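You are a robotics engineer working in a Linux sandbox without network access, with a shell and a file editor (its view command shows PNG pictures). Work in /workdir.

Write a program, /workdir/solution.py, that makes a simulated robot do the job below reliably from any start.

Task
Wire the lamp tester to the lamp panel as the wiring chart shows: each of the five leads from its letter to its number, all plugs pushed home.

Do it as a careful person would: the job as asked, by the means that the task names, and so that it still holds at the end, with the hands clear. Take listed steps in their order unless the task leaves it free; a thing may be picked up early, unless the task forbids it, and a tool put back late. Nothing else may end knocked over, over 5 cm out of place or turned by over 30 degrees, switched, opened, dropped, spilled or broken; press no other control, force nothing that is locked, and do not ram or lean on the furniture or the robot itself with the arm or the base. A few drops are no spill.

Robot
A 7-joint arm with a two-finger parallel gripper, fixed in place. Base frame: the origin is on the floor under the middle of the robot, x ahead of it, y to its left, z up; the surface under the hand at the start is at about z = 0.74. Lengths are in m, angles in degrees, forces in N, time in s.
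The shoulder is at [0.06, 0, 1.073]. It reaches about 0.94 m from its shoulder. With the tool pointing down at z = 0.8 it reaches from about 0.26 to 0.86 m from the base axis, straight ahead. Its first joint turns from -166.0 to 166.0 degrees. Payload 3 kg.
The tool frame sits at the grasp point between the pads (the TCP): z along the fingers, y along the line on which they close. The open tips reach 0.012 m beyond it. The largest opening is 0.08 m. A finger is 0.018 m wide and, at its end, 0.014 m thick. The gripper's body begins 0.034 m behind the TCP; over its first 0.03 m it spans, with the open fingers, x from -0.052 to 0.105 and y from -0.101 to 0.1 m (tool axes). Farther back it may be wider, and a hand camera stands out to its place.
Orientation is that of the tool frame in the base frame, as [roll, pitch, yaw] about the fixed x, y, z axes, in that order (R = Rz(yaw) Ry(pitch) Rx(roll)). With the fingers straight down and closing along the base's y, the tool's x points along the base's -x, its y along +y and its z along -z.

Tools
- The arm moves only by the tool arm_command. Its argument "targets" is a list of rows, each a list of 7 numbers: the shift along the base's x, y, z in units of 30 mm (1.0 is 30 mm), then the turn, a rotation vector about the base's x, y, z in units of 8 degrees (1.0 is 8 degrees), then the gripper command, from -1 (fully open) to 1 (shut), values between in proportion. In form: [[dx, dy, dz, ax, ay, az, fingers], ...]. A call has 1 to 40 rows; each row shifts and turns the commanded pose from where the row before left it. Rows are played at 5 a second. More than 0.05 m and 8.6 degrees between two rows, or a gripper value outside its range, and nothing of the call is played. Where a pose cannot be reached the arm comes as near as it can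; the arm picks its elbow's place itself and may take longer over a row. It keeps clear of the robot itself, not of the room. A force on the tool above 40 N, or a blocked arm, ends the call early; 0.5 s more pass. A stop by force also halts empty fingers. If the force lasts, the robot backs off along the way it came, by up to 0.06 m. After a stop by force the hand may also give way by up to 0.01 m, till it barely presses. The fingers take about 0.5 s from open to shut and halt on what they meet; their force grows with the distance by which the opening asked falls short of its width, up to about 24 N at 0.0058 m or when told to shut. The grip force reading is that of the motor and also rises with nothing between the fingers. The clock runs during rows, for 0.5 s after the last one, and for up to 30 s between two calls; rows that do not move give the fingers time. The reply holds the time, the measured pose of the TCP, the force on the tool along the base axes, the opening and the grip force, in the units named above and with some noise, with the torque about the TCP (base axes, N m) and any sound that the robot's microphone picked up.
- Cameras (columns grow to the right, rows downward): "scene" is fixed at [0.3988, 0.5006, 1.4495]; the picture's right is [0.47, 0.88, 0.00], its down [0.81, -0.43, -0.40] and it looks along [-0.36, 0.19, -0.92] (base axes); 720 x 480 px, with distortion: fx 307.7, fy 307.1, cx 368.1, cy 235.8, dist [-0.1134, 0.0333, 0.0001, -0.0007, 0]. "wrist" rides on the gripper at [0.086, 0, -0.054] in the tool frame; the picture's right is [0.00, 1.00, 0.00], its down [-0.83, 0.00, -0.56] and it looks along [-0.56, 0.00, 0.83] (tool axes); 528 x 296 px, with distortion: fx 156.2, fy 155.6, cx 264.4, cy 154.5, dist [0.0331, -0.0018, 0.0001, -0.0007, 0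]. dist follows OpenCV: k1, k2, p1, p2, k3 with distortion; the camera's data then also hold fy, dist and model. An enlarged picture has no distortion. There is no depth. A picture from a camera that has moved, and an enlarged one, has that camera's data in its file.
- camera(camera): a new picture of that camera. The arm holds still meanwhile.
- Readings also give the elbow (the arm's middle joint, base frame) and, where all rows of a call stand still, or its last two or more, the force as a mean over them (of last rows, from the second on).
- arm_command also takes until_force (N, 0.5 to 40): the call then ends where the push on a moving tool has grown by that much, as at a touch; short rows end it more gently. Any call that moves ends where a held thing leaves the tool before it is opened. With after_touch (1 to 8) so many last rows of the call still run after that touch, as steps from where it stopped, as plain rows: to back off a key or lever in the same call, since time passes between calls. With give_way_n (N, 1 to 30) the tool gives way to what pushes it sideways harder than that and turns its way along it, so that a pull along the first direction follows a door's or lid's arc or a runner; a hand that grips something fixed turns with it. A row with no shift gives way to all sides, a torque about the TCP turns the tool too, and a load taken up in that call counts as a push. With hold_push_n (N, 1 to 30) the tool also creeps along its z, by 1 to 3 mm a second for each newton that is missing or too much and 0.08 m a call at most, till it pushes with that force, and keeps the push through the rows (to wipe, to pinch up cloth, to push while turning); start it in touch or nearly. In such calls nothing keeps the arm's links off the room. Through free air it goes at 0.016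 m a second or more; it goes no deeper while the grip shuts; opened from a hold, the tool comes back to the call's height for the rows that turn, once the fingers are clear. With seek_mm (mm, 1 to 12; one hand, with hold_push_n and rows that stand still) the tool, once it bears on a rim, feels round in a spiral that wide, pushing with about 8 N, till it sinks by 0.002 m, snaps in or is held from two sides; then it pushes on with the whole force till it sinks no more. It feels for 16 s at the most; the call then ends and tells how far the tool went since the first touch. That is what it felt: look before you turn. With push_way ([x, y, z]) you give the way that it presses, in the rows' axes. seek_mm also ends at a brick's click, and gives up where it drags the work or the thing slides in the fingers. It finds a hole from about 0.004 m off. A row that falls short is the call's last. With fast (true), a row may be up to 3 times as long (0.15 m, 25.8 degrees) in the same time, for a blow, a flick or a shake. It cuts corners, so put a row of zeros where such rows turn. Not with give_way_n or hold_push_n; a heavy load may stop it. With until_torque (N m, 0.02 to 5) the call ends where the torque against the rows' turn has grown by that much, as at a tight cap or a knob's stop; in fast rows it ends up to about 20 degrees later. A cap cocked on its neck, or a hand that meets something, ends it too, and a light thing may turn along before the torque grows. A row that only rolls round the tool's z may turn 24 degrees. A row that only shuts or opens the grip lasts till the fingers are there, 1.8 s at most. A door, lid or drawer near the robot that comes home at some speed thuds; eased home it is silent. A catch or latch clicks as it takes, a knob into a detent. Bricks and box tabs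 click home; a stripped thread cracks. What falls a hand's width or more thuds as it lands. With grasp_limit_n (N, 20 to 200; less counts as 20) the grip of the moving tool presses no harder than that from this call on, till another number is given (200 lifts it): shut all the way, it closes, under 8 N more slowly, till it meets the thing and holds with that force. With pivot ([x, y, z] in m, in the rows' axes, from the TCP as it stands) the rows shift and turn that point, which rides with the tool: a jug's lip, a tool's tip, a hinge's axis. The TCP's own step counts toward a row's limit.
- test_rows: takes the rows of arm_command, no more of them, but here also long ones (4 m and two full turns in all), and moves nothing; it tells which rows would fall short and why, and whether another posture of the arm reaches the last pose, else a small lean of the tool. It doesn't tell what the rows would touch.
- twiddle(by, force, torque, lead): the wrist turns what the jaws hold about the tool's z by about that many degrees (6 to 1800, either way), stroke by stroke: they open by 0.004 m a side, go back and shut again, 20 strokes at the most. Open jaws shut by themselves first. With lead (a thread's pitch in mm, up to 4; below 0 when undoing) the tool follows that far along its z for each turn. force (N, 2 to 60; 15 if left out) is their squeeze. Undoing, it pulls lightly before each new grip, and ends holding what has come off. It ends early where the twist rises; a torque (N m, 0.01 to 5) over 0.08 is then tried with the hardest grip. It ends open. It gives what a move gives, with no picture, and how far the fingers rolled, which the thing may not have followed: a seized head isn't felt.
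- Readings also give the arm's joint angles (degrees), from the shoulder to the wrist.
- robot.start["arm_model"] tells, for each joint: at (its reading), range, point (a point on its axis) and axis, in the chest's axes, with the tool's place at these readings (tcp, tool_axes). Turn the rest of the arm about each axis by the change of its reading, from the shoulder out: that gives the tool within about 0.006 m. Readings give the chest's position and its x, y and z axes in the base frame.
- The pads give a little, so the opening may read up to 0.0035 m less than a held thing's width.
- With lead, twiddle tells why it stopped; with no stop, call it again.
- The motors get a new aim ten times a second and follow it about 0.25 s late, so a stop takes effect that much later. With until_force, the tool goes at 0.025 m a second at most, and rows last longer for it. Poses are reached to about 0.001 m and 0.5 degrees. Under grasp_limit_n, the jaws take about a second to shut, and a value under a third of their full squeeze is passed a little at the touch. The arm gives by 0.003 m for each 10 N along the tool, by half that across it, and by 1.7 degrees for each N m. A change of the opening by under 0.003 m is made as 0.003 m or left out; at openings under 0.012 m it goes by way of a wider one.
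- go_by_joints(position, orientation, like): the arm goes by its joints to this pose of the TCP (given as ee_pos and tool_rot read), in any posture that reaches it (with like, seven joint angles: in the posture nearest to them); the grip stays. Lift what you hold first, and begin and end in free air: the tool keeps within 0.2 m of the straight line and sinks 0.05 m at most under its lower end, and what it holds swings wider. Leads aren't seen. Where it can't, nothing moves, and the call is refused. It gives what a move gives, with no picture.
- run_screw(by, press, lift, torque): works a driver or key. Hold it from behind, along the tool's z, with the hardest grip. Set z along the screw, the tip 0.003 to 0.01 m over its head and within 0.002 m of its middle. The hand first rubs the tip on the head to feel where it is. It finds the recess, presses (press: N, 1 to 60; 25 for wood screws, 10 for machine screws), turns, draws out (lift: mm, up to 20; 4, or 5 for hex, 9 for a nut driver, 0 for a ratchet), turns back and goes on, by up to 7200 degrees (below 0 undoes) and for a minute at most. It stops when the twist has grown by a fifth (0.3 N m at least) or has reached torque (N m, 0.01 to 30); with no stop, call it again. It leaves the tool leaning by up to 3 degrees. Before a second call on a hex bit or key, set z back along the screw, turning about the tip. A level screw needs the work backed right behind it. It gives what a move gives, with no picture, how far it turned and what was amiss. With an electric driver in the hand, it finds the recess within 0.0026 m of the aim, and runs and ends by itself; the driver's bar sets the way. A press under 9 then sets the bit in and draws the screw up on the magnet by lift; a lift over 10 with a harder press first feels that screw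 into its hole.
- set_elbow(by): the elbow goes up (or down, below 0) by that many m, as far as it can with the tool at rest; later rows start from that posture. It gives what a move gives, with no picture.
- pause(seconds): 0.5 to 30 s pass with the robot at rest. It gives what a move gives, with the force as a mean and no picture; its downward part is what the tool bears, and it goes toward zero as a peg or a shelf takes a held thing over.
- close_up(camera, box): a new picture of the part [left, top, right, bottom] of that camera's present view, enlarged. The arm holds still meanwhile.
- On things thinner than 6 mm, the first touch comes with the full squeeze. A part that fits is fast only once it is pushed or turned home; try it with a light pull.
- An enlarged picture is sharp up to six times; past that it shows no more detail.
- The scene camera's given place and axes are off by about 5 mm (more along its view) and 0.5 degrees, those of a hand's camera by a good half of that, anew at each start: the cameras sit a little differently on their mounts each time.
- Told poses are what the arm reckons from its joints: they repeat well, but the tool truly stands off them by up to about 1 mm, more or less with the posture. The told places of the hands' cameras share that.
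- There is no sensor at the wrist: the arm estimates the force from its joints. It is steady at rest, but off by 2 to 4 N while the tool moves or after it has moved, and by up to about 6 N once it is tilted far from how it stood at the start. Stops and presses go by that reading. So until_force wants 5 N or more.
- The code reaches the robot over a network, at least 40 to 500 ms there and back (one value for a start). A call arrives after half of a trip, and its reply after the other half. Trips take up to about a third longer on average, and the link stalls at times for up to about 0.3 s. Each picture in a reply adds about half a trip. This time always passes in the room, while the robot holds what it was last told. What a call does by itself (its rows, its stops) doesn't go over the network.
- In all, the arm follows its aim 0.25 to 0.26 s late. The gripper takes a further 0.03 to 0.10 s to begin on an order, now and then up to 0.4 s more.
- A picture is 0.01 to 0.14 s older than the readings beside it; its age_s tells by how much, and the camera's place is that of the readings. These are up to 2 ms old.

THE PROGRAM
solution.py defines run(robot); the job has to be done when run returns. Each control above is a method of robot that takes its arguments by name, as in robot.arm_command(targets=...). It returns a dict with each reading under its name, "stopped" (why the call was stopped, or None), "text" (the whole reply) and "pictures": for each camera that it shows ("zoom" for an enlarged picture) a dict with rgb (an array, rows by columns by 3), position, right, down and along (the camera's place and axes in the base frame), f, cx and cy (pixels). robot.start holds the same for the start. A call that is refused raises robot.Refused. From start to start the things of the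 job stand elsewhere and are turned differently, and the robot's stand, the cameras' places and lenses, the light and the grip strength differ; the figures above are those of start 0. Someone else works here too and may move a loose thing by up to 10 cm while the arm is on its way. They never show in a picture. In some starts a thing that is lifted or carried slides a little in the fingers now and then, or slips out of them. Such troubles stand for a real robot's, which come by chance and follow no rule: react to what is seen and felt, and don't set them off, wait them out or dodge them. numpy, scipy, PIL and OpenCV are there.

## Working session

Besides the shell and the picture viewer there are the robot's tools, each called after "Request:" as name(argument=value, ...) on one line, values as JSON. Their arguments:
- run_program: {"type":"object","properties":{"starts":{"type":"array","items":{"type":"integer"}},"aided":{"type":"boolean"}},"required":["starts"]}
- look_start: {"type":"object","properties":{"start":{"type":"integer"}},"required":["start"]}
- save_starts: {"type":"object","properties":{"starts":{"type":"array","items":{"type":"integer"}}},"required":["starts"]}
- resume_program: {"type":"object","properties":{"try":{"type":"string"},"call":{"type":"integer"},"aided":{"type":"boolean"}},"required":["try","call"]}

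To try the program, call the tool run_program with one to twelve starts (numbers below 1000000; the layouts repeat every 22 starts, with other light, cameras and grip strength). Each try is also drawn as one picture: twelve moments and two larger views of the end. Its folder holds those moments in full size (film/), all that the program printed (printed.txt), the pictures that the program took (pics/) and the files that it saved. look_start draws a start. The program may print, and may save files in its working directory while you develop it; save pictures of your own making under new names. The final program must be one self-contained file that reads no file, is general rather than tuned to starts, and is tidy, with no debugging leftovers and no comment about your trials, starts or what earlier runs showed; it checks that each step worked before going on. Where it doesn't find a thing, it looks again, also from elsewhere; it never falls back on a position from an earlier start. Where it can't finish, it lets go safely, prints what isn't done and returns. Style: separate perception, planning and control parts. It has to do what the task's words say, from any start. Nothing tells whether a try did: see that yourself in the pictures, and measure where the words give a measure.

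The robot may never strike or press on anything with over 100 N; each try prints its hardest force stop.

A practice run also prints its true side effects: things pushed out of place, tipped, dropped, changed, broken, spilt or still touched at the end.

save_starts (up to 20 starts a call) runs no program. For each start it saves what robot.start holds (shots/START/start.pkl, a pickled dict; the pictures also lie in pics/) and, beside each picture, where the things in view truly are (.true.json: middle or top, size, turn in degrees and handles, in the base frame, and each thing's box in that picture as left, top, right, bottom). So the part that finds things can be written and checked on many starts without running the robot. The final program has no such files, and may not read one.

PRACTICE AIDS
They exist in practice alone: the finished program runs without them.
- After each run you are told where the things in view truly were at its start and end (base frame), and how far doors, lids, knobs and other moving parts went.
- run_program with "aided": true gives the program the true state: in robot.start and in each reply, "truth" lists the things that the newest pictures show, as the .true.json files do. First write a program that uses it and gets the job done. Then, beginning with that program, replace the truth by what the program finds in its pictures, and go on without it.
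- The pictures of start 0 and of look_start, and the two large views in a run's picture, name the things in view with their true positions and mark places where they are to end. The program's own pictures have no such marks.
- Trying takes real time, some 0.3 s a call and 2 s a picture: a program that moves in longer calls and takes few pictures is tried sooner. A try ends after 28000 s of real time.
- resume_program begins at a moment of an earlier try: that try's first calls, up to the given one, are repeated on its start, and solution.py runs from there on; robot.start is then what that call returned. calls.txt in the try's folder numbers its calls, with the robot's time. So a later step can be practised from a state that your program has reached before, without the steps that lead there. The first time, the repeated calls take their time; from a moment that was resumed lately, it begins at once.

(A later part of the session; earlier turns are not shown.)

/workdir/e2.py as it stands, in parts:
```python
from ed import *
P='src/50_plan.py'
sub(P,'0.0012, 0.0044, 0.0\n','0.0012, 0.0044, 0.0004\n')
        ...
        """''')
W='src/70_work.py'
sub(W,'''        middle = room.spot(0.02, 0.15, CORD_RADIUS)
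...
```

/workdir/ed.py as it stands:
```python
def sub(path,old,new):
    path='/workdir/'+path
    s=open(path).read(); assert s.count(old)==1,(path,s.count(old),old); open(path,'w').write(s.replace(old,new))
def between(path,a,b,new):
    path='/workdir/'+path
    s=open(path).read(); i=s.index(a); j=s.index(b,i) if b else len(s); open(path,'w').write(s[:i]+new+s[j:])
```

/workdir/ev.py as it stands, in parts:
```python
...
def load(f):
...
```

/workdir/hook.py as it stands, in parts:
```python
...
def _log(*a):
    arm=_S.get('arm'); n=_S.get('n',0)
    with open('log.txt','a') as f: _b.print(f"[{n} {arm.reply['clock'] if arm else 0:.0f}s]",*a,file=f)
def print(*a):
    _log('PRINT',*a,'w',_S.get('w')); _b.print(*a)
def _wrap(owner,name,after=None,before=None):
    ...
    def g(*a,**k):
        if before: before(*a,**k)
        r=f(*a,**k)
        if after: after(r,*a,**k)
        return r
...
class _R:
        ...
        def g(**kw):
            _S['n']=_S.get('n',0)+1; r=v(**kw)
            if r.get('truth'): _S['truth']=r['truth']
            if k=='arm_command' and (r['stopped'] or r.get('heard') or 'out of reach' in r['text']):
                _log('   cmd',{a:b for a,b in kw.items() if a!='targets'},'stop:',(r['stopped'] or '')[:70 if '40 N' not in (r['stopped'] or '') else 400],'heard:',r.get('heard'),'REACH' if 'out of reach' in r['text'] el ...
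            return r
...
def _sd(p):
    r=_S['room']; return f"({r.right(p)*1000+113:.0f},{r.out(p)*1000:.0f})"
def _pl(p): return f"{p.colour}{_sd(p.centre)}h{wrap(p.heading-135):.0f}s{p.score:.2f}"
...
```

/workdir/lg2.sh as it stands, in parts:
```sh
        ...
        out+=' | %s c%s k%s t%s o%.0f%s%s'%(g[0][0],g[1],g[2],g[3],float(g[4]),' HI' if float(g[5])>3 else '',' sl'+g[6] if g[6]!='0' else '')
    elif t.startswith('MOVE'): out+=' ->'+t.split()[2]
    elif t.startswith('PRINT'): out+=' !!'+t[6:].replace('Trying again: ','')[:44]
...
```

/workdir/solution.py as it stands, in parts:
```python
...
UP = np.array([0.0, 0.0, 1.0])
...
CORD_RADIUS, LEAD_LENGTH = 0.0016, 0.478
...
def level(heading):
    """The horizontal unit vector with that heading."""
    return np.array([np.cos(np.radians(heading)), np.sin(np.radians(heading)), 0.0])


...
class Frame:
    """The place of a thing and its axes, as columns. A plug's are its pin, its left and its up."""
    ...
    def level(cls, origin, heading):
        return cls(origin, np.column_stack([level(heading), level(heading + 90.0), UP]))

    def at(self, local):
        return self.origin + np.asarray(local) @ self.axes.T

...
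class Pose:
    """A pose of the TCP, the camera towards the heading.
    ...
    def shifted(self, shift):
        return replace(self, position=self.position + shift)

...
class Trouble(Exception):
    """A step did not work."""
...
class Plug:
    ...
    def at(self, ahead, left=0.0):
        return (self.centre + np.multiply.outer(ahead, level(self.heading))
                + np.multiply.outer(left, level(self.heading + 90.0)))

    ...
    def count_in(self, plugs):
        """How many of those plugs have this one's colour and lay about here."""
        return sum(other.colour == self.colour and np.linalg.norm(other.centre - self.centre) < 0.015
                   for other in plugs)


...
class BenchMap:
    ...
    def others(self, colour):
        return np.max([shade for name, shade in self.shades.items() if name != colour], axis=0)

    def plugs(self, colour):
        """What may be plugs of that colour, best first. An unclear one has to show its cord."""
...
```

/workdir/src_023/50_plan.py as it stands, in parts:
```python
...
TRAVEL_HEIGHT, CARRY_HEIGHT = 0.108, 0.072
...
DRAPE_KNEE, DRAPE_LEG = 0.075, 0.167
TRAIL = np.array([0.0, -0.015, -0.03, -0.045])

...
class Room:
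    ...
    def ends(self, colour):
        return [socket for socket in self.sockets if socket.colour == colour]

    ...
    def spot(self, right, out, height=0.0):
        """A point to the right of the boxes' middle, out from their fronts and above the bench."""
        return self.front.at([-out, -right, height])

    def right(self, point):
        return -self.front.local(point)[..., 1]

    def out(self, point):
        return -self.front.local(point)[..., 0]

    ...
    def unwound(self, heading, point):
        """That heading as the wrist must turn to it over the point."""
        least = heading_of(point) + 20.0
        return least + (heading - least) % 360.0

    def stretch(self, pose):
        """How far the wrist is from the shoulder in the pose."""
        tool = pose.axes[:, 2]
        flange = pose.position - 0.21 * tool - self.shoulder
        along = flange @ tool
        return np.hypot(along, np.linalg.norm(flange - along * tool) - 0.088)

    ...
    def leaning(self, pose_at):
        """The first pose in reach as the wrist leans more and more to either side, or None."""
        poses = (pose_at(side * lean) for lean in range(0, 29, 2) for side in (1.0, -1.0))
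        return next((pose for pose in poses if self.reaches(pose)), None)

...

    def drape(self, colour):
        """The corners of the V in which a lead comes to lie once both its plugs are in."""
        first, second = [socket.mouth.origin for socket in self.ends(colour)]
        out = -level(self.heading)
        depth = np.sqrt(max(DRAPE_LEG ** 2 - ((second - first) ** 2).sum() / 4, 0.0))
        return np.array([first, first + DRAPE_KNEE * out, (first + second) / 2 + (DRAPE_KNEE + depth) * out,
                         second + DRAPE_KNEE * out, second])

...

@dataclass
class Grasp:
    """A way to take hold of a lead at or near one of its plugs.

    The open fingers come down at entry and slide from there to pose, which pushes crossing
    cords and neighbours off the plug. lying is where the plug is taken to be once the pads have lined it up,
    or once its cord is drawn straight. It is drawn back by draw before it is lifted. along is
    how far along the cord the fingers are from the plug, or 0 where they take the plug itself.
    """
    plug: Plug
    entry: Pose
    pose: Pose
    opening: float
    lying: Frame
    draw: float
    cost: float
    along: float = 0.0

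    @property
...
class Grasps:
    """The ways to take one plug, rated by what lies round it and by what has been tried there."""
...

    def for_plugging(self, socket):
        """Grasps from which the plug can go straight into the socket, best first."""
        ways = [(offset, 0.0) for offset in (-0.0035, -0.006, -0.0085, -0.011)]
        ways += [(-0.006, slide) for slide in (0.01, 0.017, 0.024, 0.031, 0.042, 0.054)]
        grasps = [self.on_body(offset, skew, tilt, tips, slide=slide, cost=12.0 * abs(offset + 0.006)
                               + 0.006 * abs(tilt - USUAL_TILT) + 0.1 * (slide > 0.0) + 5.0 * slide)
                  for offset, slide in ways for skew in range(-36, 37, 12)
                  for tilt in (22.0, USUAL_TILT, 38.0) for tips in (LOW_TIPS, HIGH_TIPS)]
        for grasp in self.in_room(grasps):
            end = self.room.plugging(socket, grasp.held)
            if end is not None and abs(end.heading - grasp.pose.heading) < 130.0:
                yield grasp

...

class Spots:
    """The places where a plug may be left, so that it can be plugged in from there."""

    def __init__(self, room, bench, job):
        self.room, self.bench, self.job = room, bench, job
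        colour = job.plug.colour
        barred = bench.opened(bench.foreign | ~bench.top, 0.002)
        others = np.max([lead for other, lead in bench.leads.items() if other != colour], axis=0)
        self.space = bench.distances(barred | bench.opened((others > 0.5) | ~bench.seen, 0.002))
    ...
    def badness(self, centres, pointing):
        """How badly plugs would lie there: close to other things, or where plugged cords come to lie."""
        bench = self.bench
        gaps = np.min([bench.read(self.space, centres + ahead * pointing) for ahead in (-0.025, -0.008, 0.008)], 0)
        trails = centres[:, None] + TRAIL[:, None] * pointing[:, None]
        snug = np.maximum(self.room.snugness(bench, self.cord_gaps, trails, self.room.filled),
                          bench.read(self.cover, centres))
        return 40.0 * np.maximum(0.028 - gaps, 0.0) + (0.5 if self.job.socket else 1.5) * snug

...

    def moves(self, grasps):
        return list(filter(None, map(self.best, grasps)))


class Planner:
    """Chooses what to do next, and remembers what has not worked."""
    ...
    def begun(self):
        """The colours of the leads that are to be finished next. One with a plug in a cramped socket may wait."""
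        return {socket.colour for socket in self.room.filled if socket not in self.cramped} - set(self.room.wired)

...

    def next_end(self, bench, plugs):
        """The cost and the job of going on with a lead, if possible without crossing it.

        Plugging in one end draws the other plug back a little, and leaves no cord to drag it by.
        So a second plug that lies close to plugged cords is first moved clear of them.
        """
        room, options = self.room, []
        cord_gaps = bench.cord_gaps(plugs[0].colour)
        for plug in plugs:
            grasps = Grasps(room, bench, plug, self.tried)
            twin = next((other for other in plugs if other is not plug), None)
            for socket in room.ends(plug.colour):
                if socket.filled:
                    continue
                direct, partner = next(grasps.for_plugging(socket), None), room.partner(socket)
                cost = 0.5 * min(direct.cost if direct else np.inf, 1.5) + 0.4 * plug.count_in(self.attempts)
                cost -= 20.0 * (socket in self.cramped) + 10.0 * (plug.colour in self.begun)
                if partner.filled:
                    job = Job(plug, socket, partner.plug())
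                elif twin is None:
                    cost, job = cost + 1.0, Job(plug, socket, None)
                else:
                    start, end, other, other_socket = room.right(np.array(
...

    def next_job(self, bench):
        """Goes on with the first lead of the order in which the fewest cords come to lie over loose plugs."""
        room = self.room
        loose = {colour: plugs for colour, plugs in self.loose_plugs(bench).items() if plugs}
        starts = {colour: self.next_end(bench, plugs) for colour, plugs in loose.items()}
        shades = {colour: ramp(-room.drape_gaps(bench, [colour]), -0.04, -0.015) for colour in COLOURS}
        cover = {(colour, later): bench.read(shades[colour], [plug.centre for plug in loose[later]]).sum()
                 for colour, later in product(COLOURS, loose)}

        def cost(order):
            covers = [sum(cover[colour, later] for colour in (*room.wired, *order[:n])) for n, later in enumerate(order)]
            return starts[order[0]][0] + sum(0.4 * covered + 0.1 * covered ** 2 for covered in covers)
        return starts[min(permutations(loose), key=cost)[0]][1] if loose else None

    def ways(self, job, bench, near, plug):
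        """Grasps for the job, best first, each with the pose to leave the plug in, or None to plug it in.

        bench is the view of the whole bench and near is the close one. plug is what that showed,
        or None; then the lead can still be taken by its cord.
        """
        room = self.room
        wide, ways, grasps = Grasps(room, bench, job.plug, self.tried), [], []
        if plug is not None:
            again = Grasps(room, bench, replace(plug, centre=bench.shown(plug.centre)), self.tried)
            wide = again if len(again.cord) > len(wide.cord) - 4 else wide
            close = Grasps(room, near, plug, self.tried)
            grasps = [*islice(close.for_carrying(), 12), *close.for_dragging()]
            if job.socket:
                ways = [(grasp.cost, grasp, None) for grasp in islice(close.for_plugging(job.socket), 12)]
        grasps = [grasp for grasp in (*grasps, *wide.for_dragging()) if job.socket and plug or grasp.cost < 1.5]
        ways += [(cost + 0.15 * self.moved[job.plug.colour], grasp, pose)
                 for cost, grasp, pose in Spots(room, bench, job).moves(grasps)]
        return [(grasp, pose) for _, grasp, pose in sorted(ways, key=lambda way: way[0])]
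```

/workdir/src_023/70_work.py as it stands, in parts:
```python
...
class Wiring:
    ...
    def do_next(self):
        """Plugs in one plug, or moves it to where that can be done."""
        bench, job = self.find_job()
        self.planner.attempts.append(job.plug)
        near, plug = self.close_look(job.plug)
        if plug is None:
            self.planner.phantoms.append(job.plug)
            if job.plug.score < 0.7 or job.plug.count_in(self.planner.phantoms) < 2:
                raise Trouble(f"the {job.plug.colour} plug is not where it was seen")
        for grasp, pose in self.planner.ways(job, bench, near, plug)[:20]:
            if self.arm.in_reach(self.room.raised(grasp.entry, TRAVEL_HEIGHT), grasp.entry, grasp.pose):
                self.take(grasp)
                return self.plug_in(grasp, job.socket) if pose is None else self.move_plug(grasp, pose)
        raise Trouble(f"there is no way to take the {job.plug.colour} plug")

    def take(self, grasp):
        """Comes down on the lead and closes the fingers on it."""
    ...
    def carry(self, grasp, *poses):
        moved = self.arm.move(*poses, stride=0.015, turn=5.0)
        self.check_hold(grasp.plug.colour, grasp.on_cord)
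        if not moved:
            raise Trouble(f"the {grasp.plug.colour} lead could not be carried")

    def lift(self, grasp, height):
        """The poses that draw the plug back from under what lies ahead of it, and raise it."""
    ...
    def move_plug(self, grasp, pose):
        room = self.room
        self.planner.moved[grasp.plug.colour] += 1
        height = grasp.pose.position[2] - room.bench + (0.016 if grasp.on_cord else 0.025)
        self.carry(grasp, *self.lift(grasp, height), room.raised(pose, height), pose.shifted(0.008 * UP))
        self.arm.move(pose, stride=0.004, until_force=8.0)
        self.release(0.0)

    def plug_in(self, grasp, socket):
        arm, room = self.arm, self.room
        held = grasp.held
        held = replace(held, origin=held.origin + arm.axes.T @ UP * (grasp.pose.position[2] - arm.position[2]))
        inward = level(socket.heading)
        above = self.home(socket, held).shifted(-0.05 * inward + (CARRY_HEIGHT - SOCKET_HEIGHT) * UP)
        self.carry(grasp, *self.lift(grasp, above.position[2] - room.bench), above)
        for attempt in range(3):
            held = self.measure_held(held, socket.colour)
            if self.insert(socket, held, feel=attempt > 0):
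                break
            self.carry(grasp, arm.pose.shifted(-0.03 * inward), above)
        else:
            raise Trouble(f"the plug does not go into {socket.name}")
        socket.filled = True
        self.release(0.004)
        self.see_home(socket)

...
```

View /workdir/v/a.png

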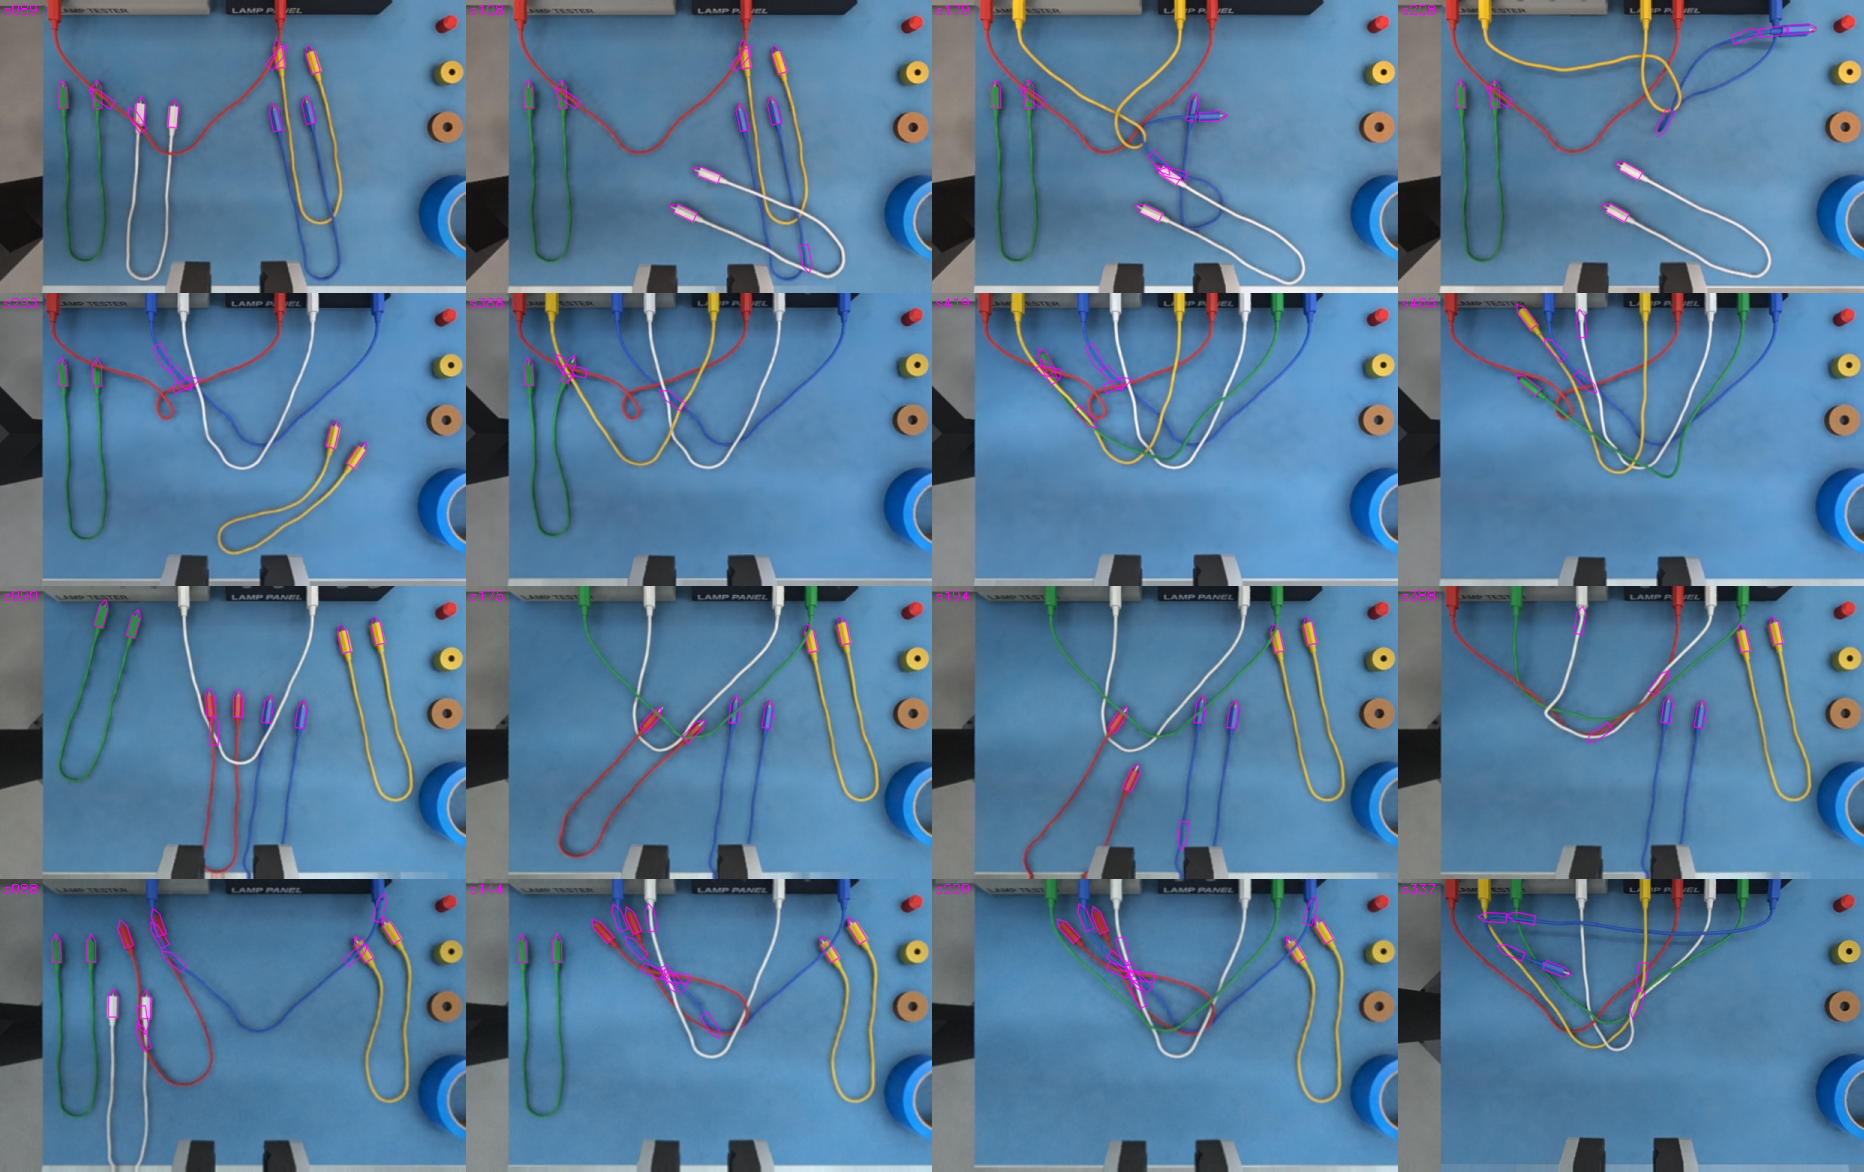

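```bash
cd /workdir && cat > /tmp/e.py <<'EOF'
from ed import *
p='src/50_plan.py'
sub(p,'''    def drape(self, colour):''','''    def aloft(self, point, height, tilt):
        """The pose that high over the point, or as little to the left of it as the reach asks for."""
        for left in np.arange(0.0, 0.5, 0.02):
            position = self.spot(self.right(point) - left, self.out(point), height)
            pose = self.leaning(lambda lean: Pose(position, self.unwound(self.heading, position), tilt, lean))
            if pose is not None:
                return pose
        raise Trouble("there is no room to lift the lead")

    def drape(self, colour):''')
sub(p,'''    def for_plugging(self, socket):
        """Grasps from which the plug can go straight into the socket, best first."""''','''    def for_plugging(self, socket, most_turn):
        """Grasps from which the plug can go into the socket with no more than that turn, best first."""''')
sub(p,"abs(end.heading - grasp.pose.heading) < 130.0","abs(end.heading - grasp.pose.heading) < most_turn")
between(p,'@dataclass\nclass Job:','class Spots:','''@dataclass
class Job:
    """A plug and the socket that it is to go into.

    other_end is where the lead's other plug is, if that is known. With afresh, the whole lead
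    is lifted clear on the way and laid back on top of the others.
    """
    plug: Plug
    socket: Socket
    other_end: Frame | None
    afresh: bool

    @property
    def most_turn(self):
        return 360.0 if self.afresh else 130.0


''')
sub(p,"+ (0.5 if self.job.socket else 1.5) * snug","+ 0.5 * snug")
sub(p,'''    def moves(self, grasps):''','''    def landing(self):
        """The clearest place to let the far plug of a hanging lead down on, with its cord leading towards the socket."""
        room, socket = self.room, self.job.socket
        heading = room.heading + 65.0
        centres = self.centres[room.out(self.centres) > 0.235]
        pointing = np.tile(level(heading), (len(centres), 1))
        lengths = np.linalg.norm(centres - LAY_RUN * pointing - socket.mouth.origin, axis=1) + LAY_RUN
        costs = (self.badness(centres, pointing) + self.badness(centres - 0.03 * pointing, pointing)
                 + 10.0 * np.maximum(lengths - LEAD_LENGTH + 0.02, 0.0) + 3.0 * np.abs(room.out(centres) - 0.27)
                 + 3.0 * np.abs(room.right(socket.mouth.origin) - room.right(centres) - 0.22))
        return Frame.level(centres[np.argmin(costs)], heading)

    def moves(self, grasps):''')
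sub(p,"TRAIL = np.array","HANG_HEIGHT, LAY_RUN = 0.47, 0.12\nTRAIL = np.array")
between(p,'    def next_end(self, bench, plugs):','    def next_job(self, bench):','''    def next_end(self, bench, plugs):
        """The cost and the job of going on with a lead. A loose one is laid afresh and goes to the panel first."""
        room, options = self.room, []
        tester, panel = room.ends(plugs[0].colour)
        socket = tester if panel.filled else panel
        partner = room.partner(socket)
        for plug in plugs:
            twin = next((other.frame for other in plugs if other is not plug), None)
            job = Job(plug, socket, partner.plug() if partner.filled else twin, not partner.filled)
            direct = next(Grasps(room, bench, plug, self.tried).for_plugging(socket, job.most_turn), None)
            cost = min(direct.cost if direct else np.inf, 1.5) + 0.4 * plug.count_in(self.attempts)
            options.append((cost - 20.0 * (socket in self.cramped) - 10.0 * partner.filled, job))
        return min(options, key=lambda option: option[0])

''')
sub(p,'''        """The colours of the leads that are to be finished next. One with a plug in a cramped socket may wait."""
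        return {socket.colour for socket in self.room.filled if socket not in self.cramped} - set(self.room.wired)''','''        """The colours of the leads that have just one plug in."""
        return {socket.colour for socket in self.room.filled} - set(self.room.wired)''')
sub(p,'''            if job.socket:
                ways = [(grasp.cost, grasp, None) for grasp in islice(close.for_plugging(job.socket), 12)]
''','''            ways = [(grasp.cost, grasp, None) for grasp in islice(close.for_plugging(job.socket, job.most_turn), 12)]
''')
sub(p,"if job.socket and plug or grasp.cost < 1.5]","if plug or grasp.cost < 1.5]")
p='src/70_work.py'
sub(p,'''                self.take(grasp)
                return self.plug_in(grasp, job.socket) if pose is None else self.move_plug(grasp, pose)
''','''                landing = Spots(self.room, bench, job).landing() if job.afresh else None
                self.take(grasp)
                return self.plug_in(grasp, job.socket, landing) if pose is None else self.move_plug(grasp, pose)
''')
sub(p,'''    def plug_in(self, grasp, socket):''','''    def lay_afresh(self, grasp, landing):
        """Lifts the lead till it hangs free, nose up so that other cords slip off, and lets its far plug down."""
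        room, steep = self.room, grasp.pose.tilt + 45.0
        over = room.spot(room.right(grasp.pose.position), np.clip(room.out(grasp.pose.position), 0.13, 0.25))
        self.carry(grasp, *self.lift(grasp, CARRY_HEIGHT), room.aloft(over, 0.13, steep))
        self.carry(grasp, room.aloft(over - 0.06 * level(room.heading), HANG_HEIGHT + 0.07, steep))
        self.carry(grasp, room.aloft(landing.origin, HANG_HEIGHT + 0.06, steep))
        self.carry(grasp, room.aloft(landing.origin, HANG_HEIGHT, steep))
        self.carry(grasp, room.aloft(landing.at([-LAY_RUN - 0.04, 0.0, 0.0]), HANG_HEIGHT - LAY_RUN, steep))

    def plug_in(self, grasp, socket, landing):''')
sub(p,'''        self.carry(grasp, *self.lift(grasp, above.position[2] - room.bench), above)
''','''        if landing is None:
            self.carry(grasp, *self.lift(grasp, above.position[2] - room.bench), above)
        else:
            self.lay_afresh(grasp, landing)
            self.carry(grasp, above.shifted(0.06 * UP - 0.05 * inward), above)
''')
EOF
python /tmp/e.py && cat >> hook.py <<'EOF'
def _film(tag):
    if _S.get('film',0)>0:
        r=_S['arm'].robot.camera(camera='scene'); cv2.imwrite(f"f{_S['n']:03d}.png",r['pictures']['scene']['rgb'][:,:,::-1])
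        _log('  film',_sd(_S['arm'].position),round(_S['arm'].position[2]-.74,3),[(t['name'][0],_sd(np.array(t['centre'])),round(t['centre'][2]-.74,3)) for t in _S.get('truth',[]) if t['name']==tag+' plug'])
_wrap(Wiring,'lay_afresh',before=lambda s,g,l:(_log(' LAY to',_sd(l.origin)),_S.update(film=FILM)),after=lambda *a:_S.update(film=0))
_wrap(Wiring,'carry',lambda r,s,g,*a:_film(g.plug.colour))
FILM=1
EOF
sed -i "s/    elif t.startswith('MOVE')/    elif t.startswith('LAY'): out+=' L'+t.split()[2]\n    elif t.startswith('MOVE')/" lg2.sh; sh mk.sh; python - <<'EOF'
from ev import *
import solution as S
for a in ['023_start60','023_start53','023_start62']:
    n,room,mk,_,cell=[m for m in load('runs/'+a) if m[4]==.001][0]; S._S['room']=room; b=mk(); P=Planner(room)
    j=P.next_job(b); L=Spots(room,b,j).landing(); print(S._pl(j.plug),j.socket.name,S._sd(L.origin))
    for pt,h in ((j.plug.centre,.13),(j.plug.centre,.54),(L.origin,.53),(L.at([-.16,0,0]),.35)):
        p=room.aloft(pt,h,74.); print('  ',S._sd(p.position),round(p.heading),p.lean,round(room.stretch(p),3))
EOF
```

```text
blue(225,153)h-14s0.92 P5 (53,250)
   (225,153) 135 0.0 0.699
   (225,153) 135 18.0 0.713
   (53,250) 135 0.0 0.598
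   (198,318) 135 0.0 0.709
blue(124,38)h-9s0.86 P5 (303,270)
   (124,38) 135 0.0 0.447
   (124,38) 135 0.0 0.491
   (303,270) 135 0.0 0.691
   (368,338) 135 22.0 0.712
red(103,53)h-8s0.94 P2 (83,270)
   (103,53) 135 0.0 0.451
   (103,53) 135 0.0 0.49
   (83,270) 135 0.0 0.458
   (228,338) 135 0.0 0.554
```

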